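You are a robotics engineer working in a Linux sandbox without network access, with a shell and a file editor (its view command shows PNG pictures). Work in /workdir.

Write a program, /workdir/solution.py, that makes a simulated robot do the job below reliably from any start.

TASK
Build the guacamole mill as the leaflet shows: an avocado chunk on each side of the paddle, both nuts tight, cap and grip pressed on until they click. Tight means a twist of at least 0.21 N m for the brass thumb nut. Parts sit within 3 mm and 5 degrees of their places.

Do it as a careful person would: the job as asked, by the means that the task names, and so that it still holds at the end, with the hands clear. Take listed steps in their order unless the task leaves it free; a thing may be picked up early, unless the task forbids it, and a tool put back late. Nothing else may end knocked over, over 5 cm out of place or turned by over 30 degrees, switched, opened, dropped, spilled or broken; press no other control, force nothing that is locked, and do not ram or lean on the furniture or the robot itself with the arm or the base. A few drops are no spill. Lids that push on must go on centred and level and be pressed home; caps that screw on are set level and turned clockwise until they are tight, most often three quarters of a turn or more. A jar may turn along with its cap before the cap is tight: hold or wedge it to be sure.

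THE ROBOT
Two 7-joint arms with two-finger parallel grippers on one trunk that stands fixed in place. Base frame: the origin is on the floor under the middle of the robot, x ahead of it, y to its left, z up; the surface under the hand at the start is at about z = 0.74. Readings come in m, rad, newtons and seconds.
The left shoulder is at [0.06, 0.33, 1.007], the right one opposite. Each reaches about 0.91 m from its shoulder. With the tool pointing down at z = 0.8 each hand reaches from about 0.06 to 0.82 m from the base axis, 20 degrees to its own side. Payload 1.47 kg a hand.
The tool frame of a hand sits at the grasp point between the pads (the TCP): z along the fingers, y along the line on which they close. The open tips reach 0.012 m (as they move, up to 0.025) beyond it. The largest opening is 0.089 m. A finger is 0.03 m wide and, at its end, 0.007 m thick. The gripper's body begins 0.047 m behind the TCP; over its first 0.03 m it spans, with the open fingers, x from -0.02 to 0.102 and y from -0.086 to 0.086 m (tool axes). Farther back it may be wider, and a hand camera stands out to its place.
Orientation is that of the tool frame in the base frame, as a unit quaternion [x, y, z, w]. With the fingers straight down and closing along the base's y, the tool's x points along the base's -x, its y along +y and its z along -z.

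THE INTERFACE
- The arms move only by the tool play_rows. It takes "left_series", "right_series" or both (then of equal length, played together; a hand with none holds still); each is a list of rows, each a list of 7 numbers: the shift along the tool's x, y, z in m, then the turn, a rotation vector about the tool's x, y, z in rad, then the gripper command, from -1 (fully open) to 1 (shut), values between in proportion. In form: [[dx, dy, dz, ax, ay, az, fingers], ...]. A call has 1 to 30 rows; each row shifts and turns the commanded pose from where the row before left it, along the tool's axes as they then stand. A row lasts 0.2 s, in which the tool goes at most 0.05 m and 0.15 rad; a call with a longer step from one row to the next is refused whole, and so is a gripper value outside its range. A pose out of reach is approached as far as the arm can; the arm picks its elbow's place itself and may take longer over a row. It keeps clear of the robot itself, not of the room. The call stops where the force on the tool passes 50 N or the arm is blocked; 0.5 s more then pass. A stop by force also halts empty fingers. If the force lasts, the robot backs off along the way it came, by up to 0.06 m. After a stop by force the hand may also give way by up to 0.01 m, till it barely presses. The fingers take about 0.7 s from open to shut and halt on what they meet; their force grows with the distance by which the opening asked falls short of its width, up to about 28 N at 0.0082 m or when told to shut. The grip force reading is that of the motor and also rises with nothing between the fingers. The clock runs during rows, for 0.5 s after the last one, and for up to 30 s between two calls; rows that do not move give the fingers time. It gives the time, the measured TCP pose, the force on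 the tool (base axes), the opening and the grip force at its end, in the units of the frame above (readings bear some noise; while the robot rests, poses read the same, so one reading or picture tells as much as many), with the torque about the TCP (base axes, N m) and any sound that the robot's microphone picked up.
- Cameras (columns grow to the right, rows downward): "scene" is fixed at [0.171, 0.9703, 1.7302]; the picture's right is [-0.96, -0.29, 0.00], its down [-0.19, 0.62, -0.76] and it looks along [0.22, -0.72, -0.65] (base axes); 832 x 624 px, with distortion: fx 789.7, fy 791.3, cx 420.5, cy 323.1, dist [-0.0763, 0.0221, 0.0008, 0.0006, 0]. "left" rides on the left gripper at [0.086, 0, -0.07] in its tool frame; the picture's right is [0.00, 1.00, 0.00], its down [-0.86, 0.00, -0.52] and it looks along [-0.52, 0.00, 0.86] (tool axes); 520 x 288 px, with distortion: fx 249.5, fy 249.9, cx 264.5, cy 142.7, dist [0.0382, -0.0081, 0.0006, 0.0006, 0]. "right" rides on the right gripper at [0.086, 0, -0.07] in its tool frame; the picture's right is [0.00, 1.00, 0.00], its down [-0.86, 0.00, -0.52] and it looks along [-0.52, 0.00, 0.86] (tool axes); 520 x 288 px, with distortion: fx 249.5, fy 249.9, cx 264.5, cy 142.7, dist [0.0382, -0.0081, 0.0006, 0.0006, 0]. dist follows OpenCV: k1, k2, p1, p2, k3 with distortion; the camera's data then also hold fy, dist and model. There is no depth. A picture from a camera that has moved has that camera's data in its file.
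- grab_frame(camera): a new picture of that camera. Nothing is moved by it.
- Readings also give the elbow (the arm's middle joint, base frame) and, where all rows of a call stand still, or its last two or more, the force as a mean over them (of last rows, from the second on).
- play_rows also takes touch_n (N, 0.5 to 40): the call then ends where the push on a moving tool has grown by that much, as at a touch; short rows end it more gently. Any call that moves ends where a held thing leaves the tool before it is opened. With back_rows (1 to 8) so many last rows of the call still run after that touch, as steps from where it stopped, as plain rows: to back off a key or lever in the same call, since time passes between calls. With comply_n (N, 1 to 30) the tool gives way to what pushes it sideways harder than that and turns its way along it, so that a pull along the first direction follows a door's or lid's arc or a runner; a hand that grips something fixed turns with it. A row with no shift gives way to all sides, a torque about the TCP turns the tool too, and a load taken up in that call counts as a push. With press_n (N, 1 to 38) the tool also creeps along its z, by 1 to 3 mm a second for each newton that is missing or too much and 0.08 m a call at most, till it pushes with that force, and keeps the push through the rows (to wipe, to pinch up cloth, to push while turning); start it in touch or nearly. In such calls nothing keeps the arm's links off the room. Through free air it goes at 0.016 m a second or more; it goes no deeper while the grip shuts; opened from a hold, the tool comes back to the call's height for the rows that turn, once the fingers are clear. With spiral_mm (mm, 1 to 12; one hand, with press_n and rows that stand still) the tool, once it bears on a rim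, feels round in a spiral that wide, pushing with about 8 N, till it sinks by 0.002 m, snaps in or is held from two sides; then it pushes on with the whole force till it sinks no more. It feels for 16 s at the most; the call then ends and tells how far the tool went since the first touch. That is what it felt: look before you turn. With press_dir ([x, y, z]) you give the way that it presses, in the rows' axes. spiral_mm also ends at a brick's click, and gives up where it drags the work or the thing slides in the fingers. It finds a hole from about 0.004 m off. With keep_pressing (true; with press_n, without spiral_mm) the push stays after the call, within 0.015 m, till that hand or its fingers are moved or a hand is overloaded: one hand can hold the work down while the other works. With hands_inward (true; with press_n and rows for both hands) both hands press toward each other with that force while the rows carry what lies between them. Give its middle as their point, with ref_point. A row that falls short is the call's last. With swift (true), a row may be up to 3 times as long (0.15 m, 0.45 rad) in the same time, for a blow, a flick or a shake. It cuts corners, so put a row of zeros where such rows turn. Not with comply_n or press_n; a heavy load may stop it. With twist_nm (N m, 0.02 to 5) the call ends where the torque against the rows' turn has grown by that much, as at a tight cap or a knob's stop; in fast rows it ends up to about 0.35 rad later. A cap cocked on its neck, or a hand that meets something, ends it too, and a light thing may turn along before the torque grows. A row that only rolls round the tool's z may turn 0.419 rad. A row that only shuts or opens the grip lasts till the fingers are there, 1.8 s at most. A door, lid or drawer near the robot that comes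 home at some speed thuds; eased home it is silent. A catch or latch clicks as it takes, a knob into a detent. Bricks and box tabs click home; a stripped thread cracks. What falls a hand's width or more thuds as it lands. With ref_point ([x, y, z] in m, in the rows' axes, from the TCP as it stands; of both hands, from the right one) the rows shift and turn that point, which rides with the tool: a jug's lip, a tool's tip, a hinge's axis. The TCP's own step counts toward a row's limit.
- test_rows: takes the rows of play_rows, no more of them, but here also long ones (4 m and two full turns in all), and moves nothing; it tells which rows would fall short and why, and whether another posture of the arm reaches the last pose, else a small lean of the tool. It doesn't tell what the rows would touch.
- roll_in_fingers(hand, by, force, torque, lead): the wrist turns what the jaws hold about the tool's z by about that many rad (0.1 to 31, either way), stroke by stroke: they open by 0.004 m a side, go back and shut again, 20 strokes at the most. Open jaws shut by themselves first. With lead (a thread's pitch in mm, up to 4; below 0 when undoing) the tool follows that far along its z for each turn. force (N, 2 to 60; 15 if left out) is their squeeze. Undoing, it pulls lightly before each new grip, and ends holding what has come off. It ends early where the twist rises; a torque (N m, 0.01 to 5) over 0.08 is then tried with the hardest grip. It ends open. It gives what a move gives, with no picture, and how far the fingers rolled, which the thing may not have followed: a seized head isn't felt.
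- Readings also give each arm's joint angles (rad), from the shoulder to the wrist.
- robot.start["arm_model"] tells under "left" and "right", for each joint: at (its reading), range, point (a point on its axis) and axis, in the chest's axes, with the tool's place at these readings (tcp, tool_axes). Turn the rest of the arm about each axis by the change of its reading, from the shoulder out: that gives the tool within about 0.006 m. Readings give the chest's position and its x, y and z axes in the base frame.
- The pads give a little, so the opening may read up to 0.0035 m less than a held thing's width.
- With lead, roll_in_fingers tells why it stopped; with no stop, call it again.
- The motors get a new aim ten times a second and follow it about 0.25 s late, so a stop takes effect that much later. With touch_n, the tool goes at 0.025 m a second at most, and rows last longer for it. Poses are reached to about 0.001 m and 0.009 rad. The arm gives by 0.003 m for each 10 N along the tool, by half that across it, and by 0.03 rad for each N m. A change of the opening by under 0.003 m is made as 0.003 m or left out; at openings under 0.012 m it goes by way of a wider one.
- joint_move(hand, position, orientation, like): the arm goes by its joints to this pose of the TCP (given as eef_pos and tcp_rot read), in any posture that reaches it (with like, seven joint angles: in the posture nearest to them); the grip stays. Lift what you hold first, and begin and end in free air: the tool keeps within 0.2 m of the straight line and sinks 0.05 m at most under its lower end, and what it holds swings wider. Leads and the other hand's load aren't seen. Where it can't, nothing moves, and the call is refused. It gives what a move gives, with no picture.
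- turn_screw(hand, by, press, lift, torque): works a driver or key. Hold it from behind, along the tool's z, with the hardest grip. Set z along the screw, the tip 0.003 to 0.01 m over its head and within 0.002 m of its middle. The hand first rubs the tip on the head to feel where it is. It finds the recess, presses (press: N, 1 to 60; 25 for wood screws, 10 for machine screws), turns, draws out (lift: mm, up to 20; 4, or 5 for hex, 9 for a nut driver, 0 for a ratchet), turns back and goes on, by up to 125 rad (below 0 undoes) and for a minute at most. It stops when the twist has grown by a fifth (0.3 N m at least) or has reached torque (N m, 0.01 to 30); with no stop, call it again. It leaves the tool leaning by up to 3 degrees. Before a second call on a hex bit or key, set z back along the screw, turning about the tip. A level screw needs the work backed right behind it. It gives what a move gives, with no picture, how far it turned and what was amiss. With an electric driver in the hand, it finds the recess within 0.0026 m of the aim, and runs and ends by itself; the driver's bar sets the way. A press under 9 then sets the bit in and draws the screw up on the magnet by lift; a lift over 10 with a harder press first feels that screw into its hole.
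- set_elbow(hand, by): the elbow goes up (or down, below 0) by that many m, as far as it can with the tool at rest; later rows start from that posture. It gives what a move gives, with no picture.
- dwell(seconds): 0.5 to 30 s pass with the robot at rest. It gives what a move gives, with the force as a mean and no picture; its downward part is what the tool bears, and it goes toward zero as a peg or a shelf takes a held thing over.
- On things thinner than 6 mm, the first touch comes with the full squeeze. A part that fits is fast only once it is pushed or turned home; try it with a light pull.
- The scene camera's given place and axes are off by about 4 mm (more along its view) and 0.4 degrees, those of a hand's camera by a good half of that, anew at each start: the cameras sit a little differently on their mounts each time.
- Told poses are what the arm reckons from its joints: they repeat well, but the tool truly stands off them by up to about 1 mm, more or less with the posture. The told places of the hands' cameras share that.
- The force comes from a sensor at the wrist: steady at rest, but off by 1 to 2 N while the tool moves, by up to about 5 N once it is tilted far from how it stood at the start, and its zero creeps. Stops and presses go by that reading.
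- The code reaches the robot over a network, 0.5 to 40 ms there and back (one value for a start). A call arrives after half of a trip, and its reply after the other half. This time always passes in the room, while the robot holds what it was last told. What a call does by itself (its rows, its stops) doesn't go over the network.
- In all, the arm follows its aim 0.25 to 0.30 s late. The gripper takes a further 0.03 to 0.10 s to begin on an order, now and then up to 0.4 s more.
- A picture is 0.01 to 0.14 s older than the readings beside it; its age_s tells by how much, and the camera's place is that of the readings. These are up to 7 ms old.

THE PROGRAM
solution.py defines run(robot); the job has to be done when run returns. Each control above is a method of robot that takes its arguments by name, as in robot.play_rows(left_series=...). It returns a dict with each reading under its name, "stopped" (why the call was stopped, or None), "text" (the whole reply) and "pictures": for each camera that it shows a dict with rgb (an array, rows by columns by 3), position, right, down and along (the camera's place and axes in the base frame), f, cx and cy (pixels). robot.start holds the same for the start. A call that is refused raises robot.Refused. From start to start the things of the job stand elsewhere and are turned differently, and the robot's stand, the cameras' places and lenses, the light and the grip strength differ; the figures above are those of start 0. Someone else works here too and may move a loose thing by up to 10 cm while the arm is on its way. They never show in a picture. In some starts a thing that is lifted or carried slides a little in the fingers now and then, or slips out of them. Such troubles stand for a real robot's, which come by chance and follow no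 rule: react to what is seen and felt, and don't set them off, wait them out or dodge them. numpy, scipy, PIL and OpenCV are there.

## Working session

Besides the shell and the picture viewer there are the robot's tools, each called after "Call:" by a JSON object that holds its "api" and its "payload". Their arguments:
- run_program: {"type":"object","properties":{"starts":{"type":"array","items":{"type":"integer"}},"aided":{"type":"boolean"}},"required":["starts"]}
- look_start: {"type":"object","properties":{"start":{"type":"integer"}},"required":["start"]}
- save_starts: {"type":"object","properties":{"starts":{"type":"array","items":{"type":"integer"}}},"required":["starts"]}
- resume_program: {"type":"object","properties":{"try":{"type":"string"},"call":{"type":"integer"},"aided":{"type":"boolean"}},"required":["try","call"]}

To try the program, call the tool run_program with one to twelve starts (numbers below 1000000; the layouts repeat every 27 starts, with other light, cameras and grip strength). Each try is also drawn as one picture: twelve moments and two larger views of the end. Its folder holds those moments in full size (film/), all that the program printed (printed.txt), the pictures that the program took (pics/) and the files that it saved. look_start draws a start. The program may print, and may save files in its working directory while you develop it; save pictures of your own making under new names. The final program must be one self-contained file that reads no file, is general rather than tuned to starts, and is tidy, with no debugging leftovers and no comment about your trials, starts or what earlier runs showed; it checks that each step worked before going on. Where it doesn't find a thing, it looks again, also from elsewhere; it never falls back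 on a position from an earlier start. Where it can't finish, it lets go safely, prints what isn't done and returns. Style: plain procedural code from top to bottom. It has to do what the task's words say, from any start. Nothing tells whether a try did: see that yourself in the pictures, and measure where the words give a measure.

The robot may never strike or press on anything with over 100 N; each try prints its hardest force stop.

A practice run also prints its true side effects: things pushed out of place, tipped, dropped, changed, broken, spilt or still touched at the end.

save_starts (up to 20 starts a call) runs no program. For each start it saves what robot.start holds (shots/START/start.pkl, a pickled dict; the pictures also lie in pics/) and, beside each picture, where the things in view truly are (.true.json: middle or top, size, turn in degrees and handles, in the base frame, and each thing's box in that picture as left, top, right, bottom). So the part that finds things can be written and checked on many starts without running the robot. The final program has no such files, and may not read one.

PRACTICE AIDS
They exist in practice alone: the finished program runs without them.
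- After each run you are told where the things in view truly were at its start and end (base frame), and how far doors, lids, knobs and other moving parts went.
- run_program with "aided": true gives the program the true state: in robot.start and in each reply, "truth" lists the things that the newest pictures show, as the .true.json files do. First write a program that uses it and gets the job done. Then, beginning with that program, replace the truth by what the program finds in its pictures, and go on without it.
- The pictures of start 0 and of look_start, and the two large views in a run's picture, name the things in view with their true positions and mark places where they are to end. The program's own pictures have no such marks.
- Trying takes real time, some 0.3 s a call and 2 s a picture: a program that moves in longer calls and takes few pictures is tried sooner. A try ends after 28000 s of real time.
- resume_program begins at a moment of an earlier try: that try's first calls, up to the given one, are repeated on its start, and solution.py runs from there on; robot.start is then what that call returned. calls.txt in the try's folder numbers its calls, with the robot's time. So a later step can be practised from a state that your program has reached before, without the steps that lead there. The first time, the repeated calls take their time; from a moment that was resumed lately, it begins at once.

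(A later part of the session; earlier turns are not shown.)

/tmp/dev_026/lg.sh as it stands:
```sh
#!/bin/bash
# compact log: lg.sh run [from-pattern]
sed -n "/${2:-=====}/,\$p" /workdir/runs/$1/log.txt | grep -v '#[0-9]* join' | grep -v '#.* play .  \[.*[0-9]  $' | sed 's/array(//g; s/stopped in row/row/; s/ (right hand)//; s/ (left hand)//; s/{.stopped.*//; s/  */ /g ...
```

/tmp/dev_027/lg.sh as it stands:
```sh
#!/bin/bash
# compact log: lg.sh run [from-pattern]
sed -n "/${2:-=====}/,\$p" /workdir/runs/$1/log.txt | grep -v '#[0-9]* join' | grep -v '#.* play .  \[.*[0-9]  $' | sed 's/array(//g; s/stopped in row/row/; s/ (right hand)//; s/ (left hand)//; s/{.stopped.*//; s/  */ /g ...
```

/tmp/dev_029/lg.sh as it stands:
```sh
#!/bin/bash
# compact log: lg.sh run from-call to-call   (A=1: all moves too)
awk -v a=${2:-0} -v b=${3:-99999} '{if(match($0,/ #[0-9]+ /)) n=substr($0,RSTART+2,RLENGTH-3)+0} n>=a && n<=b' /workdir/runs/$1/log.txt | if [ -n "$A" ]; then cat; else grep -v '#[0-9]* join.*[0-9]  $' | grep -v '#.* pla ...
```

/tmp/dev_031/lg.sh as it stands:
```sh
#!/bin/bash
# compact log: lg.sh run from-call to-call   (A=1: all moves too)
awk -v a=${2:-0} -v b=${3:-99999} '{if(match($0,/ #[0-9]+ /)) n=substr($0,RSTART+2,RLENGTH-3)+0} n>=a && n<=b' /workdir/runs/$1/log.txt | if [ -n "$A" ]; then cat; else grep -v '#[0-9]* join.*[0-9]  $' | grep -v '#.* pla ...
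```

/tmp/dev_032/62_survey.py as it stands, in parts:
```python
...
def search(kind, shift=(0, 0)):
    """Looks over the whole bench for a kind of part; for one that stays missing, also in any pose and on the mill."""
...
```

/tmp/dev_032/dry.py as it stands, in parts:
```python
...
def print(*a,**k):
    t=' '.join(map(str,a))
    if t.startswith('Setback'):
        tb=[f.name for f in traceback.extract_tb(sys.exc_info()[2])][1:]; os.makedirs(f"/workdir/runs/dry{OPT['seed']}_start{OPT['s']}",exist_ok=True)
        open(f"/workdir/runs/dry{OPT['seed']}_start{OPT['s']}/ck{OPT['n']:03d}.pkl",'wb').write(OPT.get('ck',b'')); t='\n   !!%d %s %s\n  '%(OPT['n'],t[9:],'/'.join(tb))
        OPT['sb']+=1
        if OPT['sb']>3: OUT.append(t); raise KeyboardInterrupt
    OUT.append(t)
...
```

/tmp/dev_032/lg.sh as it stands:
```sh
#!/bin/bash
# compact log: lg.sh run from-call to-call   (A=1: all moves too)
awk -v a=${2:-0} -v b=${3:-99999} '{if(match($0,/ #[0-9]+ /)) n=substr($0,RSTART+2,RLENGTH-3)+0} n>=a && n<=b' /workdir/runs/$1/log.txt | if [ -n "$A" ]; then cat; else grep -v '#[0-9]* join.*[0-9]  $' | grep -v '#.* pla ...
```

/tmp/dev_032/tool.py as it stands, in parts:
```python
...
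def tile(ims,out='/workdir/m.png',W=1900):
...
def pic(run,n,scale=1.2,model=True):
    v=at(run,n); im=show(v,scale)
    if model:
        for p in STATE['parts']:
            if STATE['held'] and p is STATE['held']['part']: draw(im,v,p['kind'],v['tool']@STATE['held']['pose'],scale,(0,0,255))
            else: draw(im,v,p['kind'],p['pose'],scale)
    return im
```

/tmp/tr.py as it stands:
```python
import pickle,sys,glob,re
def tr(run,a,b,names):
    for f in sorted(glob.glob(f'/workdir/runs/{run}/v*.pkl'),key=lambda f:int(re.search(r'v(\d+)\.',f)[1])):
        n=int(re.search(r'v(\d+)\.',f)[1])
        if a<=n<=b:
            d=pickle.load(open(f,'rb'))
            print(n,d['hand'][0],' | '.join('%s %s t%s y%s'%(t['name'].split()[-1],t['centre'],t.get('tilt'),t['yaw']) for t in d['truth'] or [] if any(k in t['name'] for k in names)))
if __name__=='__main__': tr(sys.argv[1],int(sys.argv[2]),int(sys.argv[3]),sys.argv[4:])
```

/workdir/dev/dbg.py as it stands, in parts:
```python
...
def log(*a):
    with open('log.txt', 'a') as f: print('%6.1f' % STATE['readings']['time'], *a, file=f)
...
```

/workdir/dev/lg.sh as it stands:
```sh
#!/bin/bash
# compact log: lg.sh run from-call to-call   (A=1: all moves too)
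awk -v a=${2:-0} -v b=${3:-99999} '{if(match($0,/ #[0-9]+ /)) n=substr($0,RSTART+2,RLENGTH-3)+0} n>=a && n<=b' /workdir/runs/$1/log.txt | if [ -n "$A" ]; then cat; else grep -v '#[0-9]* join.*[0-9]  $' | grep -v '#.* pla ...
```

```bash
cd /workdir; grep -n "=====" runs/032_start312/log.txt | cut -c1-80 | tail -32; W=190 dev/lg.sh 032_start312 740 900 | head -120
```

```text
1023:1456.4 ===== crank checkpoint 629 real 94265
1032:1460.6 ===== cap checkpoint 632 real 94270
1077:1503.9 ===== cap checkpoint 660 real 94350
1087:1508.2 ===== grip checkpoint 663 real 94355
1144:1635.9 ===== grip checkpoint 698 real 94577
1197:1688.2 ===== grip checkpoint 733 real 94642
1259:1745.6 ===== cap checkpoint 770 real 94761
1279:1774.3 ===== cap checkpoint 783 real 94812
1289:1778.6 ===== grip checkpoint 786 real 94818
1311:1802.6 ===== crank checkpoint 801 real 94858
1333:1827.4 ===== crank checkpoint 816 real 94898
1343:1832.9 ===== grip checkpoint 820 real 94904
1392:1873.9 ===== grip checkpoint 850 real 94998
1436:1916.0 ===== grip checkpoint 875 real 95044
1490:1977.7 ===== grip checkpoint 910 real 95128
1550:2035.0 ===== grip checkpoint 946 real 95188
1603:2097.9 ===== grip checkpoint 980 real 95274
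1664:2160.7 ===== grip checkpoint 1017 real 95357
1724:2215.7 ===== grip checkpoint 1051 real 95478
1802:2301.5 ===== crank checkpoint 1103 real 95610
1812:2307.2 ===== grip checkpoint 1107 real 95618
1853:2345.0 ===== grip checkpoint 1129 real 95674
1911:2422.5 ===== grip checkpoint 1164 real 95797
1933:2445.3 ===== crank checkpoint 1178 real 95845
1943:2450.2 ===== grip checkpoint 1182 real 95856
2018:2530.3 ===== crank checkpoint 1231 real 95974
2028:2535.4 ===== grip checkpoint 1235 real 95982
2103:2617.0 ===== crank checkpoint 1284 real 96127
2113:2622.1 ===== grip checkpoint 1288 real 96137
2188:2705.2 ===== crank checkpoint 1337 real 96277
2198:2710.2 ===== grip checkpoint 1341 real 96286
2273:2794.0 ===== crank checkpoint 1390 real 96427
1702.8 measure deck 0.83 [0.4659 0.0505 0.849 ] [-0.0007 0.0005 0. ] -0.7
1702.8 measure bridge 0.44 [0.4666 0.0508 0.9209] [ 0.0009 -0. -0. ] -0.4
1702.8 measure crank 0.61 [0.4666 0.0498 0.9558] [-0.0002 -0.0003 -0. ] -0.7
1702.8 route True 2
1709.9 hover grip 0.97 [ 0.0001 0.0003 -0.0004] 90
1712.9 #749 play r {'touch_n': 4} [ 0.5651 -0.2717 0.8035] F [-0.9, 0.4, -1.2] T [-0.01, 0.04, 0.02] w 0.038 0.0 
1714.9 #750 play r {'touch_n': 4} [ 0.5651 -0.2718 0.7838] F [-0.7, 0.7, -1.1] T [-0.05, 0.04, 0.06] w 0.038 0.0 
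1715.8 in hand 0.47 [ 0. -0. 0.0004] [0. 0. 0.] [0.28]
1718.6 route True 2
1726.5 in hand 0.76 [-0.0001 -0.0001 0.0001] [ 0. -0.2 0. ] [0.53 0.43 0.42 0.23 0.45]
1728.7 #759 play r {'touch_n': 8} [ 0.4566 -0.0307 1.0226] F [-0.6, 0.3, -0.7] T [0.01, -0.07, -0.06] w 0.0256 27.4 
1729.7 line [0.0001 0.0003 0.0266] [ 0.3438 0.1052 -0.1145]
1730.5 line [-0.0007 -0.0003 0.0253] [-0.2071 -0.0286 0.3223]
1731.4 line [0.0006 0.0003 0.0234] [ 0.3438 0.1052 -0.1145]
1733.4 #763 play r {'touch_n': 4} [ 0.4563 -0.0307 1.0095] F [-0.4, -0.3, -0.7] T [0.09, -0.06, -0.02] w 0.0256 28.1 row 7: TOUCH {'heard': 'pop', 'stopped in row 7 (right hand)': "the force
1733.4 height 0.0177 [0.0001 0.0003] True
1734.9 #764 play r {'touch_n': 4} [ 0.457 -0.0309 1.0067] F [-0.4, -0.6, 0.9] T [0.03, -0.06, -0.04] w 0.0256 27.8 row 5: TOUCH 
1734.9 height 0.0149 [0.0009 0.0001] True
1736.1 #765 play r {'touch_n': 4} [ 0.4568 -0.0314 1.0055] F [-0.9, -1.1, 1.5] T [0.05, -0.08, -0.06] w 0.0256 27.7 row 3: TOUCH 
1736.1 height 0.0139 [ 0.0009 -0.0003] True
1740.1 #766 play r {'touch_n': 12} [ 0.4566 -0.0325 1.0016] F [-0.6, -3.0, 4.9] T [0.04, -0.1, -0.06] w 0.0256 28.4 
1741.2 #767 play r {'touch_n': 4} [ 0.4569 -0.032 1.0019] F [-1.1, -1.1, 3.6] T [0.06, -0.22, -0.15] w 0.0256 27.9 row 3: TOUCH 
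1741.2 height 0.0103 [ 0.0011 -0.0009] True
1745.6 ===== cap checkpoint 770
1745.6 route True 2
1750.0 measure deck 0.82 [0.4658 0.0505 0.849 ] [-0.0009 -0. -0. ] -0.8
1750.0 measure bridge 0.41 [0.4666 0.0507 0.9209] [ 0.001 -0. -0. ] -0.1
1750.0 measure crank 0.57 [0.4664 0.0491 0.9558] [-0.0003 -0.0007 0. ] -0.3
1750.0 measure cap 1.0 [0.4665 0.0476 0.9679] [-0.0002 -0.0001 0. ] 90.0
1750.0 route True 2
1766.2 #777 play r {'touch_n': 4} [0.4662 0.0479 1.0158] F [-0.3, 0.5, -0.9] T [-0.06, -0.02, 0.0] w 0.0396 0.0 
1768.2 #778 play r {'touch_n': 4} [0.4664 0.0476 0.9961] F [-0.2, 0.5, -0.9] T [-0.07, -0.01, 0.01] w 0.0396 0.1 
1770.3 #780 play r {'press_n': 13} [0.4667 0.049 0.9943] F [-1.5, -0.6, 10.6] T [0.04, 0.06, 0.02] w 0.0187 27.7 {'heard': 'snap'}
1774.3 ===== cap checkpoint 783
1774.3 route True 2
1778.6 measure deck 0.82 [0.4659 0.0505 0.849 ] [-0.001 0. 0. ] -0.7
1778.6 measure bridge 0.47 [0.4664 0.0507 0.9209] [ 0.0007 -0. -0. ] -0.5
1778.6 measure crank 0.58 [0.4663 0.0487 0.9559] [ 0.0001 -0.0004 0. ] -0.5
1778.6 measure cap 1.0 [0.4669 0.0479 0.9678] [ 0.0002 -0.0008 0. ] -0.3
1778.6 off cap 0.0006 0.0
1778.6 ===== grip checkpoint 786
1778.6 route True 2
1779.9 measure deck 0.82 [0.4659 0.0504 0.849 ] [-0.0007 -0.0001 0. ] -0.7
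1779.9 measure bridge 0.44 [0.4665 0.0506 0.9209] [ 0.0008 -0. -0. ] -0.2
1779.9 measure crank 0.58 [0.4665 0.0487 0.9559] [0.0001 0.0001 0. ] -0.7
1779.9 measure grip 0.56 [ 0.47 -0.0163 0.9641] [ 0.0032 -0.0015 0. ] 59.3
1779.9 route True 2
1790.5 #791 play r {'touch_n': 8} [ 0.4025 -0.0062 0.9793] F [1.0, -0.1, -0.4] T [0.0, -0.03, 0.0] w 0.0265 0.0 
1796.0 #795 play r {'touch_n': 2.5} [ 0.4519 -0.0063 0.9784] F [0.6, 0.2, -0.1] T [-0.01, -0.01, -0.02] w 0.0583 0.2 
1797.4 #797 play r [ 0.4518 -0.0064 0.9783] F [0.6, 0.4, -0.5] T [-0.08, -0.01, -0.02] w 0.0124 28.0 {'heard': 'snap'}
1802.6 ===== crank checkpoint 801
1802.6 route True 2
1807.4 measure deck 0.75 [0.4658 0.0504 0.849 ] [-0.0009 -0. -0. ] -0.7
1807.4 measure bridge 0.41 [0.4665 0.0506 0.9209] [ 0.0009 -0. -0. ] -0.2
1807.4 measure crank 0.48 [0.4683 0.0486 0.9559] [ 0.0018 -0.0001 0. ] 13.9
1807.4 off crank 0.0039 14.1
1807.4 route True 2
1817.6 #810 play r {'touch_n': 4} [0.4743 0.024 1.0008] F [-0.4, 0.3, -1.0] T [-0.04, -0.04, 0.0] w 0.0464 0.1 
1819.5 #811 play r {'touch_n': 4} [0.4747 0.0243 0.9808] F [-0.3, 0.5, -0.9] T [-0.06, -0.02, 0.01] w 0.0464 0.0 
1827.4 ===== crank checkpoint 816
1827.4 route True 2
1832.9 measure deck 0.8 [0.4657 0.0506 0.849 ] [-0.001 0.0003 -0. ] -0.7
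1832.9 measure bridge 0.61 [0.4662 0.0509 0.9209] [ 0.0007 -0. -0. ] -0.5
1832.9 measure crank 0.62 [0.4684 0.0493 0.9559] [0.0006 0.0007 0. ] 0.2
1832.9 off crank 0.0037 0.7
1832.9 ===== grip checkpoint 820
1832.9 route True 2
1834.1 measure deck 0.81 [0.4658 0.0506 0.849 ] [-0.0006 -0.0001 -0. ] -0.7
1834.1 measure bridge 0.62 [0.4663 0.0508 0.9209] [ 0.0007 -0. -0. ] -0.5
1834.1 measure crank 0.62 [0.4685 0.0493 0.9559] [0. 0. 0.] 0.1
1834.1 measure grip 0.0 [ 0.4888 -0.0125 0.9641] [0. 0. 0.] 74.2
1834.1 off grip 0.0201 0.0
1834.1 route True 2
1845.2 #828 play r {'touch_n': 4} [ 0.4892 -0.0149 1.0228] F [-0.3, 0.3, -1.1] T [-0.03, -0.01, 0.01] w 0.0481 0.1 
1847.1 #829 play r {'touch_n': 4} [ 0.4897 -0.0147 1.0027] F [-0.1, 0.2, -1.2] T [-0.02, 0.0, 0.01] w 0.0481 0.1 
1848.3 in hand 0.04 [ 0. -0. 0.0005] [ 0. -0. -0.] [0.01]
1851.2 #833 play r [ 0.4891 -0.0149 1.0624] F [-0.8, 0.6, -1.9] T [-0.1, -0.11, 0.0] w 0.0239 28.1 {'heard': 'pop'}
1851.2 route True 2
1853.8 in hand 0.41 [0.0028 0.0001 0.0086] [ 0. -6.9 0. ] [ 0. -0.08 -0.08 -0.08 0.05]
1853.8 route True 2
1857.0 in hand 0.39 [-0. -0. -0.] [-0. 0.2 -0. ] [ 0.25 0.09 -0.07 -0.08 0.17]
1859.3 #840 play r {'touch_n': 8} [ 0.4688 -0.015 1.0231] F [-0.3, 0.6, -1.9] T [-0.05, -0.06, 0.0] w 0.0239 27.9 
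1860.3 line [-0.0004 -0. 0.0276] [-0.0204 -0.1626 -0.0877]
1861.2 line [ 0.0005 -0.0004 0.0253] [-0.1752 0.3287 -0.1243]
1862.2 line [-0.0001 0.0007 0.0224] [0.3901 0.0432 0.3378]
1864.3 #844 play r {'touch_n': 4} [ 0.4685 -0.0148 1.0055] F [-0.8, 0.5, -1.1] T [-0.04, -0.06, -0.02] w 0.0239 28.4 row 8: TOUCH 
1864.3 height 0.0124 [-0.0001 0.0008] True
1865.4 #845 play r {'touch_n': 4} [ 0.4687 -0.0143 1.005 ] F [-0.8, 0.2, -1.2] T [-0.03, -0.05, -0.02] w 0.0236 27.8 row 3: TOUCH 
1865.4 height 0.0119 [0.0001 0.0013] True
1869.4 #846 play r {'touch_n': 12} [ 0.4683 -0.0133 1.0045] F [0.0, 3.3, 5.2] T [-0.05, -0.08, -0.02] w 0.0236 27.7 
1870.4 #847 play r {'touch_n': 4} [ 0.4683 -0.0131 1.0045] F [0.3, 2.7, -1.0] T [0.06, -0.08, 0.01] w 0.0236 28.2 row 2: TOUCH 
1870.4 height 0.0114 [-0.0001 0.0027] True
1871.4 #848 play r [ 0.4684 -0.0152 1.0043] F [-0.4, 0.5, -1.1] T [-0.04, -0.03, 0.0] w 0.034 0.1 {'heard': 'thud'}
1872.9 #849 play r [ 0.4682 -0.0146 1.0248] F [-0.2, 0.5, -1.1] T [-0.04, -0.01, 0.0] w 0.034 0.0 {'heard': 'thud'}
1873.9 ===== grip checkpoint 850
1873.9 route True 2
1879.1 measure deck 0.83 [0.4635 0.0484 0.8489] [-0.003 -0.0021 -0. ] 0.5
1879.1 measure bridge 0.71 [0.4641 0.0487 0.9209] [ 0.0008 0. -0. ] 0.8
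1879.1 measure crank 0.07 [0.4722 0.0473 0.9559] [0.0059 0.0001 0. ] -0.8
1879.1 measure grip 0.0 [ 0.4677 -0.0127 0.9641] [0. 0. 0.] 91.3
1879.1 route True 2
1885.3 measure deck 0.92 [0.4636 0.0485 0.8489] [-0.0007 0.0001 -0. ] 0.5
1885.3 measure bridge 0.71 [0.4639 0.0487 0.9209] [ 0.0004 0. -0. ] 0.8
1885.3 measure crank 0.06 [0.4714 0.0465 0.9559] [ 0.0053 -0.0007 0. ] -2.4
1885.3 measure grip 0.0 [ 0.4675 -0.0126 0.9641] [0. 0. 0.] 91.4
1885.3 route True 2
1889.5 route True 2
1892.1 route True 2
1900.4 route True 2
1902.8 route True 2
1907.1 route True 2
1910.5 route True 2
1916.0 search grip [(0.72, [ 0.3238, -0.0436, 0.7695]), 0, None)]
1916.0 ===== grip checkpoint 875
1916.0 route True 2
1919.9 route False 2
1925.4 close look grip [(0.93, [ 0.3258, -0.0455, 0.7696]), 0)]
1925.4 route False 2
1932.9 #884 play r {'touch_n': 8} [ 0.3135 -0.0383 0.8544] F [0.0, 0.8, -0.9] T [-0.13, 0.01, -0.01] w 0.0887 0.1 
1932.9 close look grip [(0.59, [ 0.3259, -0.0456, 0.7696]), 0)]
```

```bash
cd /workdir; W=200 dev/lg.sh 032_start312 596 740 | grep -v route; python3 /tmp/tr.py 032_start312 620 880 crank cap grip paddle | cut -c1-260
```

```text
1396.9 ===== nut checkpoint 596
1400.6 measure deck 0.86 [0.4658 0.0506 0.849 ] [-0.0004 0. 0. ] -0.6
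1400.6 measure bridge 0.71 [0.4665 0.0494 0.9209] [ 0.0008 -0.0014 0. ] -0.4
1400.6 measure paddle 1.0 [0.467 0.0511 0.8499] [-0.0002 0.0009 -0. ] -0.3
1400.6 measure nut 0.05 [0.4655 0.1409 0.9349] [-0.0009 -0.0003 -0. ] 89.6
1400.6 measure nut 0.67 [ 0.4654 -0.0408 0.9349] [-0.0007 0.0019 -0. ] 89.6
1400.6 off nut 0.0018 0.0
1400.6 ===== crank checkpoint 599
1410.7 #601 play r {'touch_n': 8} [0.2797 0.0856 0.9063] F [-0.9, -0.4, -1.0] T [0.13, -0.09, -0.04] w 0.0373 0.2 
1412.5 #602 play r {'touch_n': 8} [0.2799 0.0854 0.8768] F [-0.7, -0.3, -0.8] T [0.1, -0.06, -0.03] w 0.0373 0.1 
1412.5 close look crank [(0.88, [0.2797, 0.1194, 0.7581]), 0)]
1412.5 way round crank [0.2797 0.1194 0.7581] 0 [ 0.0001 -0.0002 1. ] 0 None
1412.5 plan right 1.07 0.046 tool lean 0
1423.2 #606 play r {'touch_n': 8} [0.28 0.1263 0.889 ] F [-0.4, -0.4, -1.3] T [0.07, -0.05, 0.02] w 0.0373 0.1 
1425.8 #607 play r {'touch_n': 8} [0.2799 0.1264 0.8391] F [-0.3, -0.2, -1.0] T [0.04, -0.04, 0.01] w 0.0373 0.1 
1426.8 hover crank 0.58 [-0.0001 0.0001 0.0089] 0
1429.7 #611 play r {'touch_n': 4} [0.2795 0.127 0.8077] F [-0.5, -0.1, -1.1] T [0.01, -0.06, 0.01] w 0.0461 0.2 
1431.6 #612 play r {'touch_n': 4} [0.2799 0.1261 0.7876] F [-0.4, -0.2, -0.9] T [0.03, -0.04, 0.01] w 0.0461 0.1 
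1432.8 in hand 0.48 [-0.0001 -0.0002 -0.0004] [0.1 0.3 0.5] [0.33]
1441.5 in hand 0.37 [ 0.0001 0.0001 -0.0003] [-0. -0.1 -0. ] [ 0.29 0.22 0.02 -0.07 0.22]
1443.8 #621 play r {'touch_n': 8} [0.4667 0.0273 1.0155] F [-0.4, -0.3, -1.1] T [0.06, -0.05, 0.01] w 0.0239 27.7 
1444.8 line [-0.0003 0. 0.029 ] [0.1299 0.113 0.1312]
1445.6 line [ 0.0008 -0. 0.0267] [-0.3587 -0.2098 -0.3535]
1446.4 line [ 0.0003 -0.0001 0.0258] [0.1299 0.113 0.1312]
1451.1 #625 play r {'touch_n': 4} [0.4669 0.0277 0.9833] F [-0.5, -0.2, -0.2] T [0.05, -0.05, 0.01] w 0.0239 28.4 row 21: TOUCH 
1451.1 height 0.0003 [0.0001 0.0004] True
1456.4 ===== crank checkpoint 629
1460.6 measure deck 0.85 [0.4658 0.0504 0.849 ] [-0.0009 0.0012 0. ] -0.7
1460.6 measure bridge 0.49 [0.4664 0.0506 0.9209] [ 0.0008 -0. -0. ] -0.5
1460.6 measure crank 0.53 [0.467 0.0502 0.9559] [ 0.0004 -0.002 -0. ] -0.7
1460.6 off crank 0.0021 0.3
1460.6 ===== cap checkpoint 632
1467.3 close look cap [(0.84, [ 0.6971, -0.2884, 0.749 ]), 0)]
1470.3 close look cap [(0.85, [ 0.6971, -0.2884, 0.7489]), 0)]
1470.3 to beat 0.92
1470.3 way round cap [ 0.6971 -0.2884 0.7489] 0 [-0.0001 0.0001 1. ] -3 None
1470.3 plan right 2.32 0.04 tool lean 0
1476.2 hover cap 0.87 [ 0.0001 0.0001 -0. ] 0
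1479.2 #643 play r {'touch_n': 4} [ 0.6968 -0.2883 0.788 ] F [-0.3, 0.0, -1.0] T [0.01, -0.04, 0.01] w 0.04 0.0 
1481.2 #644 play r {'touch_n': 4} [ 0.6973 -0.2882 0.7684] F [-0.4, -0.1, -1.0] T [0.02, -0.04, 0.01] w 0.04 0.2 
1482.4 in hand 0.77 [-0.0001 -0.0001 -0.0003] [-0. 0.1 -0. ] [0.55]
1489.8 in hand 0.87 [-0.0002 0. -0.0002] [ 0. 0.3 -0. ] [0.75 0.66 0.01 0.01 0.67]
1492.7 #652 play r {'touch_n': 8} [0.4671 0.0496 1.0156] F [-0.4, 0.0, -1.0] T [0.01, -0.04, 0.02] w 0.0187 28.2 
1493.7 line [-0. -0. 0.0182] [-0.0606 -0.1608 -0.0428]
1494.6 line [0.0003 0.0001 0.0143] [ 0.104 0.4869 -0.0434]
1495.4 line [-0.0006 0.0001 0.0134] [-0.142 -0.2416 -0.0428]
1498.8 #656 play r {'touch_n': 4} [0.4668 0.0506 0.9972] F [-0.7, 0.0, -0.3] T [0.01, -0.06, 0.02] w 0.0187 28.1 row 14: TOUCH 
1498.8 height 0.0008 [-0.0001 0.0012] True
1499.9 #657 play r {'press_n': 13} [0.4664 0.0508 0.9957] F [-2.5, -0.2, 11.0] T [-0.01, 0.04, 0.01] w 0.0187 28.2 {'heard': 'snap'}
1503.9 ===== cap checkpoint 660
1508.2 measure deck 0.84 [0.4657 0.0501 0.849 ] [-0.0009 -0.0003 0. ] -0.7
1508.2 measure bridge 0.49 [0.4664 0.0503 0.9209] [ 0.0008 -0. -0. ] -0.4
1508.2 measure crank 0.59 [0.4666 0.0497 0.9559] [-0.0003 -0.0002 -0. ] -0.7
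1508.2 measure cap 1.0 [0.4669 0.0482 0.9679] [ 0.0006 -0.0023 0. ] 89.6
1508.2 off cap 0.0008 0.0
1508.2 ===== grip checkpoint 663
1518.1 #665 play r {'touch_n': 8} [ 0.3215 -0.1349 0.907 ] F [-0.4, -0.1, -0.8] T [0.06, -0.06, 0.0] w 0.0265 0.1 
1520.7 #666 play r {'touch_n': 8} [ 0.3214 -0.1353 0.857 ] F [-0.4, 0.0, -0.9] T [0.07, -0.06, 0.0] w 0.0265 0.1 
1520.7 close look grip [(0.95, [ 0.3403, -0.1023, 0.7647]), 90)]
1524.6 close look grip [(0.95, [ 0.3407, -0.1021, 0.7644]), 90)]
1524.6 to beat 0.75
1524.6 hole grip facing 0.57 0.91 30
1524.6 way round grip [ 0.3407 -0.1021 0.7644] 90 [ 0.9505 -0.3107 0.0028] -18 None
1561.4 #672 play r {'touch_n': 8} [ 0.3228 -0.1337 0.9112] F [-0.5, 0.2, -0.9] T [0.03, -0.07, -0.02] w 0.0265 0.0 
1564.2 #673 play r {'touch_n': 8} [ 0.3226 -0.1334 0.857 ] F [-0.6, 0.1, -0.8] T [0.04, -0.08, -0.02] w 0.0265 0.0 
1564.2 close look grip [(0.93, [ 0.34 , -0.1021, 0.7647]), 90)]
1568.2 close look grip [(0.92, [ 0.3403, -0.102 , 0.7644]), 90)]
1568.2 to beat 0.72
1568.2 hole grip facing 0.57 0.92 31
1568.2 way round grip [ 0.3403 -0.102 0.7644] 90 [ 0.9521 -0.3059 0.0026] -18 None
1568.2 aside grip right 7.52 0.048
1606.4 #679 play r {'touch_n': 8} [ 0.345 -0.1034 0.8896] F [-0.2, 0.3, -1.1] T [-0.04, 0.0, 0.02] w 0.0265 0.0 
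1608.9 #680 play r {'touch_n': 8} [ 0.345 -0.1034 0.8396] F [-0.3, 0.2, -0.8] T [-0.02, -0.03, 0.01] w 0.0265 0.1 
1609.9 hover grip 0.89 [-0.0001 -0.0002 -0.0001] 90
1612.9 #684 play r {'touch_n': 4} [ 0.3452 -0.1032 0.7996] F [-0.3, 0.3, -1.2] T [-0.04, -0.02, 0.01] w 0.0484 0.0 
1614.9 #685 play r {'touch_n': 4} [ 0.3453 -0.1031 0.779 ] F [-0.3, 0.3, -1.2] T [-0.04, -0.02, 0.01] w 0.0484 0.1 
1616.1 in hand 0.8 [-0.0002 -0.0001 -0.0008] [ 0. -0.1 -0.1] [0.56]
1626.9 in hand 0.96 [-0. 0. 0.0001] [ 0. -0.1 -0.1] [ 0.79 0.68 0.68 -0.06 0.69]
1630.1 #694 play r {'touch_n': 8} [ 0.6616 -0.1689 0.7794] F [-0.3, 0.4, -1.3] T [-0.06, -0.02, 0.02] w 0.0256 27.4 
1632.2 #695 play r {'touch_n': 4} [ 0.6616 -0.1685 0.7667] F [0.0, 0.4, -0.6] T [-0.06, -0.03, 0.01] w 0.0256 27.9 row 8: TOUCH 
1632.2 height -0.0005 [0.0003 0.0002] True
1635.9 ===== grip checkpoint 698
1645.8 #701 play r {'touch_n': 8} [ 0.6297 -0.1683 0.8703] F [0.0, 0.4, -0.8] T [-0.05, -0.04, -0.01] w 0.0344 0.0 
1647.4 #702 play r {'touch_n': 8} [ 0.6297 -0.168 0.8459] F [0.0, 0.2, -1.2] T [-0.02, -0.07, 0.0] w 0.0344 0.1 
1647.4 close look grip [(0.94, [ 0.6676, -0.1687, 0.7527]), 90)]
1652.4 close look grip [(0.95, [ 0.6678, -0.1686, 0.7524]), 90)]
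1652.4 to beat 0.92
1652.4 hole grip facing -0.57 0.23 22
1652.4 way round grip [ 0.6678 -0.1686 0.7524] 90 [-0.9998 0.0197 -0.0025] 179 None
1652.4 plan right 4.2 0.048 tool lean 30
1663.1 #710 play r {'touch_n': 8} [ 0.6652 -0.1687 0.8361] F [-0.1, 0.1, -0.8] T [-0.01, -0.04, 0.01] w 0.0344 0.1 
1663.9 #711 play r {'touch_n': 8} [ 0.6652 -0.1687 0.8319] F [0.1, -0.1, -0.9] T [0.0, -0.02, 0.02] w 0.0344 0.1 
1664.8 hover grip 0.94 [-0.0001 -0.0001 0.0001] 90
1667.9 #715 play r {'touch_n': 4} [ 0.665 -0.1686 0.792 ] F [0.1, 0.1, -0.9] T [-0.01, -0.03, 0.0] w 0.0475 0.0 
1669.8 #716 play r {'touch_n': 4} [ 0.6652 -0.1685 0.772 ] F [0.0, 0.0, -0.9] T [0.0, -0.04, 0.02] w 0.0475 0.0 
1671.0 in hand 0.77 [ 0.0001 0.0003 -0.0006] [ 0. -0.1 0. ] [0.54]
1676.4 #721 play r [ 0.6646 -0.1685 1.0564] F [-0.3, -0.4, -0.5] T [0.06, -0.04, 0.04] w 0.0 20.1 row 9: the held thing left the tool {'heard': 'thud', 'stopped in row 9 (right hand)': 'the held thing
1676.4 SETBACK the right hand was row 9: the held thing left the tool; the commanded pose is now the measured one 
1688.2 search round grip [(0.9, [ 0.5551, -0.2691, 0.7646]), 90, None)]
1688.2 ===== grip checkpoint 733
1693.9 close look grip [(0.94, [ 0.5544, -0.2693, 0.7647]), 90)]
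1697.2 close look grip [(0.95, [ 0.5545, -0.2694, 0.7646]), 90)]
1697.2 to beat 0.93
1697.2 hole grip facing 0.57 0.93 33
1697.2 way round grip [ 0.5545 -0.2694 0.7646] 90 [ 0.9693 -0.2457 0.0021] -14 None
1697.2 plan right 6.14 0.038000000000000006 tool lean 45
620 r paddle [0.467, 0.051, 0.914] t0 y-91.0 | crank [0.466, 0.019, 1.028] t3 y-91.0
632 r paddle [0.467, 0.05, 0.914] t1 y-90.0 | crank [0.466, 0.017, 0.969] t6 y-90.0
636 r paddle [0.467, 0.05, 0.914] t1 y-90.0 | crank [0.466, 0.017, 0.969] t6 y-90.0
638 r paddle [0.467, 0.05, 0.914] t1 y-90.0 | crank [0.466, 0.017, 0.969] t6 y-90.0
641 r paddle [0.467, 0.05, 0.914] t1 y-90.0 | crank [0.466, 0.017, 0.969] t6 y-90.0
646 r paddle [0.467, 0.05, 0.914] t1 y-90.0 | crank [0.466, 0.017, 0.969] t6 y-90.0
651 r paddle [0.467, 0.05, 0.914] t1 y-90.0 | crank [0.466, 0.017, 0.969] t6 y-90.0
663 r paddle [0.467, 0.05, 0.914] t1 y-90.0 | crank [0.466, 0.017, 0.97] t3 y-90.0
667 r paddle [0.467, 0.05, 0.914] t1 y-90.0 | crank [0.466, 0.017, 0.97] t3 y-90.0
669 r paddle [0.467, 0.05, 0.914] t1 y-90.0 | crank [0.466, 0.017, 0.97] t3 y-90.0
674 r paddle [0.467, 0.05, 0.914] t1 y-90.0 | crank [0.466, 0.017, 0.97] t3 y-90.0
676 r paddle [0.467, 0.05, 0.914] t1 y-90.0 | crank [0.466, 0.017, 0.97] t3 y-90.0
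682 r paddle [0.467, 0.05, 0.914] t1 y-90.0 | crank [0.466, 0.017, 0.97] t3 y-90.0
687 r paddle [0.467, 0.05, 0.914] t1 y-90.0 | crank [0.466, 0.017, 0.97] t3 y-90.0
693 r paddle [0.467, 0.05, 0.914] t1 y-90.0 | crank [0.466, 0.017, 0.97] t3 y-90.0
703 r paddle [0.467, 0.05, 0.914] t1 y-90.0 | crank [0.466, 0.017, 0.97] t3 y-90.0
707 r paddle [0.467, 0.05, 0.914] t1 y-90.0 | crank [0.466, 0.017, 0.97] t3 y-90.0
713 r paddle [0.467, 0.05, 0.914] t1 y-90.0 | crank [0.466, 0.017, 0.97] t3 y-90.0
718 r paddle [0.467, 0.05, 0.914] t1 y-90.0 | crank [0.466, 0.017, 0.97] t3 y-90.0
722 r paddle [0.467, 0.05, 0.914] t1 y-90.0 | crank [0.466, 0.017, 0.97] t3 y-90.0
723 l paddle [0.467, 0.05, 0.914] t1 y-90.0 | crank [0.466, 0.017, 0.97] t3 y-90.0
726 r paddle [0.467, 0.05, 0.914] t1 y-90.0 | crank [0.466, 0.017, 0.97] t3 y-90.0
729 r paddle [0.467, 0.05, 0.914] t1 y-90.0 | crank [0.466, 0.017, 0.97] t3 y-90.0
733 r paddle [0.467, 0.05, 0.914] t1 y-90.0 | crank [0.466, 0.017, 0.97] t3 y-90.0
737 r paddle [0.467, 0.05, 0.914] t1 y-90.0 | crank [0.466, 0.017, 0.97] t3 y-90.0
739 r paddle [0.467, 0.05, 0.914] t1 y-90.0 | crank [0.466, 0.017, 0.97] t3 y-90.0
742 r paddle [0.467, 0.05, 0.914] t1 y-90.0 | crank [0.466, 0.017, 0.97] t3 y-90.0
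747 r paddle [0.467, 0.05, 0.914] t1 y-90.0 | crank [0.466, 0.017, 0.97] t3 y-90.0
752 r paddle [0.467, 0.05, 0.914] t1 y-90.0 | crank [0.466, 0.017, 0.97] t3 y-90.0
758 r paddle [0.467, 0.05, 0.914] t1 y-90.0 | crank [0.466, 0.017, 0.97] t3 y-90.0
773 r paddle [0.467, 0.05, 0.914] t2 y-90.0 | crank [0.466, 0.016, 0.969] t8 y-90.0
786 r paddle [0.467, 0.05, 0.914] t2 y-91.0 | crank [0.466, 0.017, 0.97] t4 y-91.0
788 r paddle [0.467, 0.05, 0.914] t2 y-91.0 | crank [0.466, 0.017, 0.97] t4 y-91.0
796 r paddle [0.467, 0.05, 0.914] t2 y-79.0 | crank [0.473, 0.017, 0.97] t4 y-78.0
799 r paddle [0.466, 0.049, 0.93] t3 y-73.0 | crank [0.479, 0.02, 0.988] t4 y-71.0
805 r paddle [0.466, 0.049, 0.914] t3 y-74.0 | crank [0.478, 0.019, 0.97] t4 y-73.0
820 r paddle [0.466, 0.05, 0.914] t2 y-90.0 | crank [0.469, 0.017, 0.97] t4 y-90.0
822 r paddle [0.466, 0.05, 0.914] t2 y-90.0 | crank [0.469, 0.017, 0.97] t4 y-90.0
831 r paddle [0.466, 0.05, 0.914] t3 y-86.0 | crank [0.47, 0.016, 0.969] t6 y-86.0
836 r paddle [0.464, 0.049, 0.914] t1 y-86.0 | crank [0.445, 0.001, 1.021] t2 y-71.0
839 r paddle [0.464, 0.049, 0.914] t1 y-86.0 | crank [0.442, -0.014, 1.011] t6 y-27.0
854 r paddle [0.464, 0.049, 0.914] t1 y-86.0 | crank [0.294, -0.044, 0.768] t0 y-3.0
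858 r paddle [0.464, 0.049, 0.914] t1 y-86.0 | crank [0.294, -0.044, 0.768] t0 y-3.0
862 r paddle [0.464, 0.049, 0.914] t1 y-86.0 | crank [0.294, -0.044, 0.768] t0 y-3.0
864 r paddle [0.464, 0.049, 0.914] t1 y-86.0 | crank [0.294, -0.044, 0.768] t0 y-3.0
868 r paddle [0.464, 0.049, 0.914] t1 y-86.0 | crank [0.294, -0.044, 0.768] t0 y-3.0
870 r paddle [0.464, 0.049, 0.914] t1 y-86.0 | crank [0.294, -0.044, 0.768] t0 y-3.0
873 l paddle [0.464, 0.049, 0.914] t1 y-86.0 | crank [0.294, -0.044, 0.768] t0 y-3.0
875 l paddle [0.464, 0.049, 0.914] t1 y-86.0 | crank [0.294, -0.044, 0.768] t0 y-3.0
```

```bash
cd /workdir; cat > /tmp/a.py <<'E'
exec(open('/workdir/dev/z.py').read())
tile([pic('032_start312',n,1.4,False) for n in (758,773,796,799)])
E
python3 /tmp/a.py; grep -n "def tile" -A8 dev/tool.py; cat dev/z.py | head -40
```

```text
23:def tile(ims,out='/workdir/m.png',W=1900):
24-    rows=[[]];x=0
25-    for i in ims:
26-        if x+i.shape[1]>W and rows[-1]: rows.append([]);x=0
27-        rows[-1].append(i);x+=i.shape[1]+4
28-    H=sum(max(i.shape[0] for i in r)+4 for r in rows);Wd=max(sum(i.shape[1]+4 for i in r) for r in rows);O=np.zeros((H,Wd,3),np.uint8);y=0
29-    for r in rows:
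30-        x=0
31-        for i in r: O[y:y+i.shape[0],x:x+i.shape[1]]=i;x+=i.shape[1]+4
exec(open('/workdir/dev/tool.py').read())
import re
def looks(run,a,b):
    return [int(m[1]) for m in re.finditer(r'#(\d+) look',open(f'runs/{run}/log.txt').read()) if a<=int(m[1])<=b]
def zoom(run,n,kind,scale=3,pad=30,model=True):
    v=at(run,n); im=show(v,scale); H=STATE['held']
    P=[(v['tool']@H['pose'] if H and p is H['part'] else p['pose']) for p in STATE['parts'] if p['kind']==kind]
    if model:
        for p in P: draw(im,v,kind,p,scale)
    c=crop(im,v,kind,P[0],scale,pad); cv2.putText(c,str(n),(3,14),0,0.5,(0,255,255),1); return c
```

View /workdir/m.png

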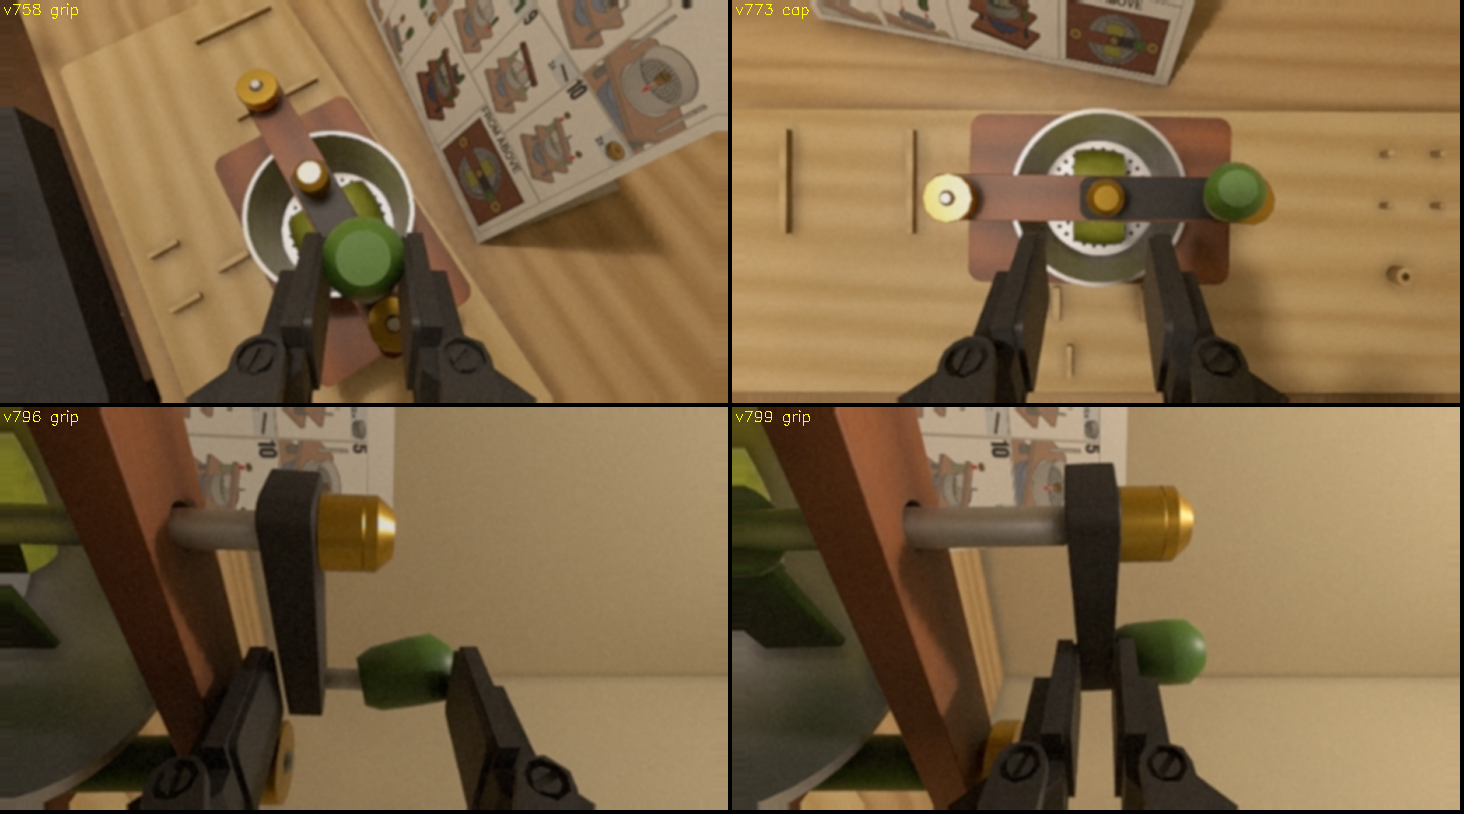

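```bash
cd /workdir; python3 - <<'E'
import glob,re
for f in sorted(glob.glob('runs/03[012]_*/log.txt')+glob.glob('runs/029_*/log.txt')):
    L=open(f).read().split('\n'); tag=None; out=[]
    for l in L:
        m=re.search(r'===== (.*) checkpoint',l)
        if m: tag=m[1]
        if tag=='grip':
            if ' plan ' in l: out.append('|lean'+l.split()[-1])
            if ' aside ' in l: out.append('|aside')
            if ' height ' in l: out.append('%.1f%s'%(1000*float(l.split()[2]),'T' if l.endswith('True') else ''))
            if "'heard'" in l: out.append(re.search(r"'heard': '(\w+)",l)[1]+'@w'+re.search(r' w (\S+)',l)[1])
            if ' peck ' in l: out.append('p')
    if out: print(f[5:18],' '.join(out)[:200])
E
```

```text
031_start271/ |lean30 3.1 snap@w0.0477
031_start272/ |lean60 2.1 snap@w0.0475
031_start274/ |lean45 2.3 snap@w0.0475
031_start276/ |lean45 1.7 snap@w0.0479
031_start277/ |lean45 2.7 snap@w0.0477
031_start278/ |aside |aside |aside |aside |aside |aside |aside
031_start279/ |lean45 3.0 snap@w0.0476
031_start280/ |lean60 pop@w0.026 17.5T 14.9T 11.5T 10.5T 5.0T snap@w0.0477
031_start283/ |lean45 2.2 snap@w0.0475
031_start285/ |aside 0.2T
031_start286/ |lean45 1.6 snap@w0.0477
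031_start287/ |lean60 -0.9
032_start289/ |aside 1.4T |lean0 2.5 snap@w0.0475
032_start290/ |lean30 pop@w0.0256 19.9T 20.0T p 14.7T 13.6T 9.9T snap@w0.0476
032_start291/ |lean23 3.5 snap@w0.0476
032_start292/ |aside 0.3T |lean0 2.2 snap@w0.0475
032_start293/ |lean0 pop@w0.0255 16.9T 12.9T thud@w0.0255 9.8T 2.7
032_start294/ |lean0 1.9 snap@w0.0476
032_start295/ |lean30 2.8 snap@w0.0476
032_start300/ |lean60 2.0 snap@w0.0476
032_start312/ |aside -0.5T |lean30 thud@w0.0 |lean45 pop@w0.0256 17.7T 14.9T 13.9T 10.3T snap@w0.0124 pop@w0.0239 12.4T 11.9T 11.4T thud@w0.034 thud@w0.034 |lean2 2.3 |lean29 1.8 |lean0 20.2T 20.1T p p p p p p 2.2 
032_start314/ |aside 1.5T |lean0 1.5 snap@w0.0475
```

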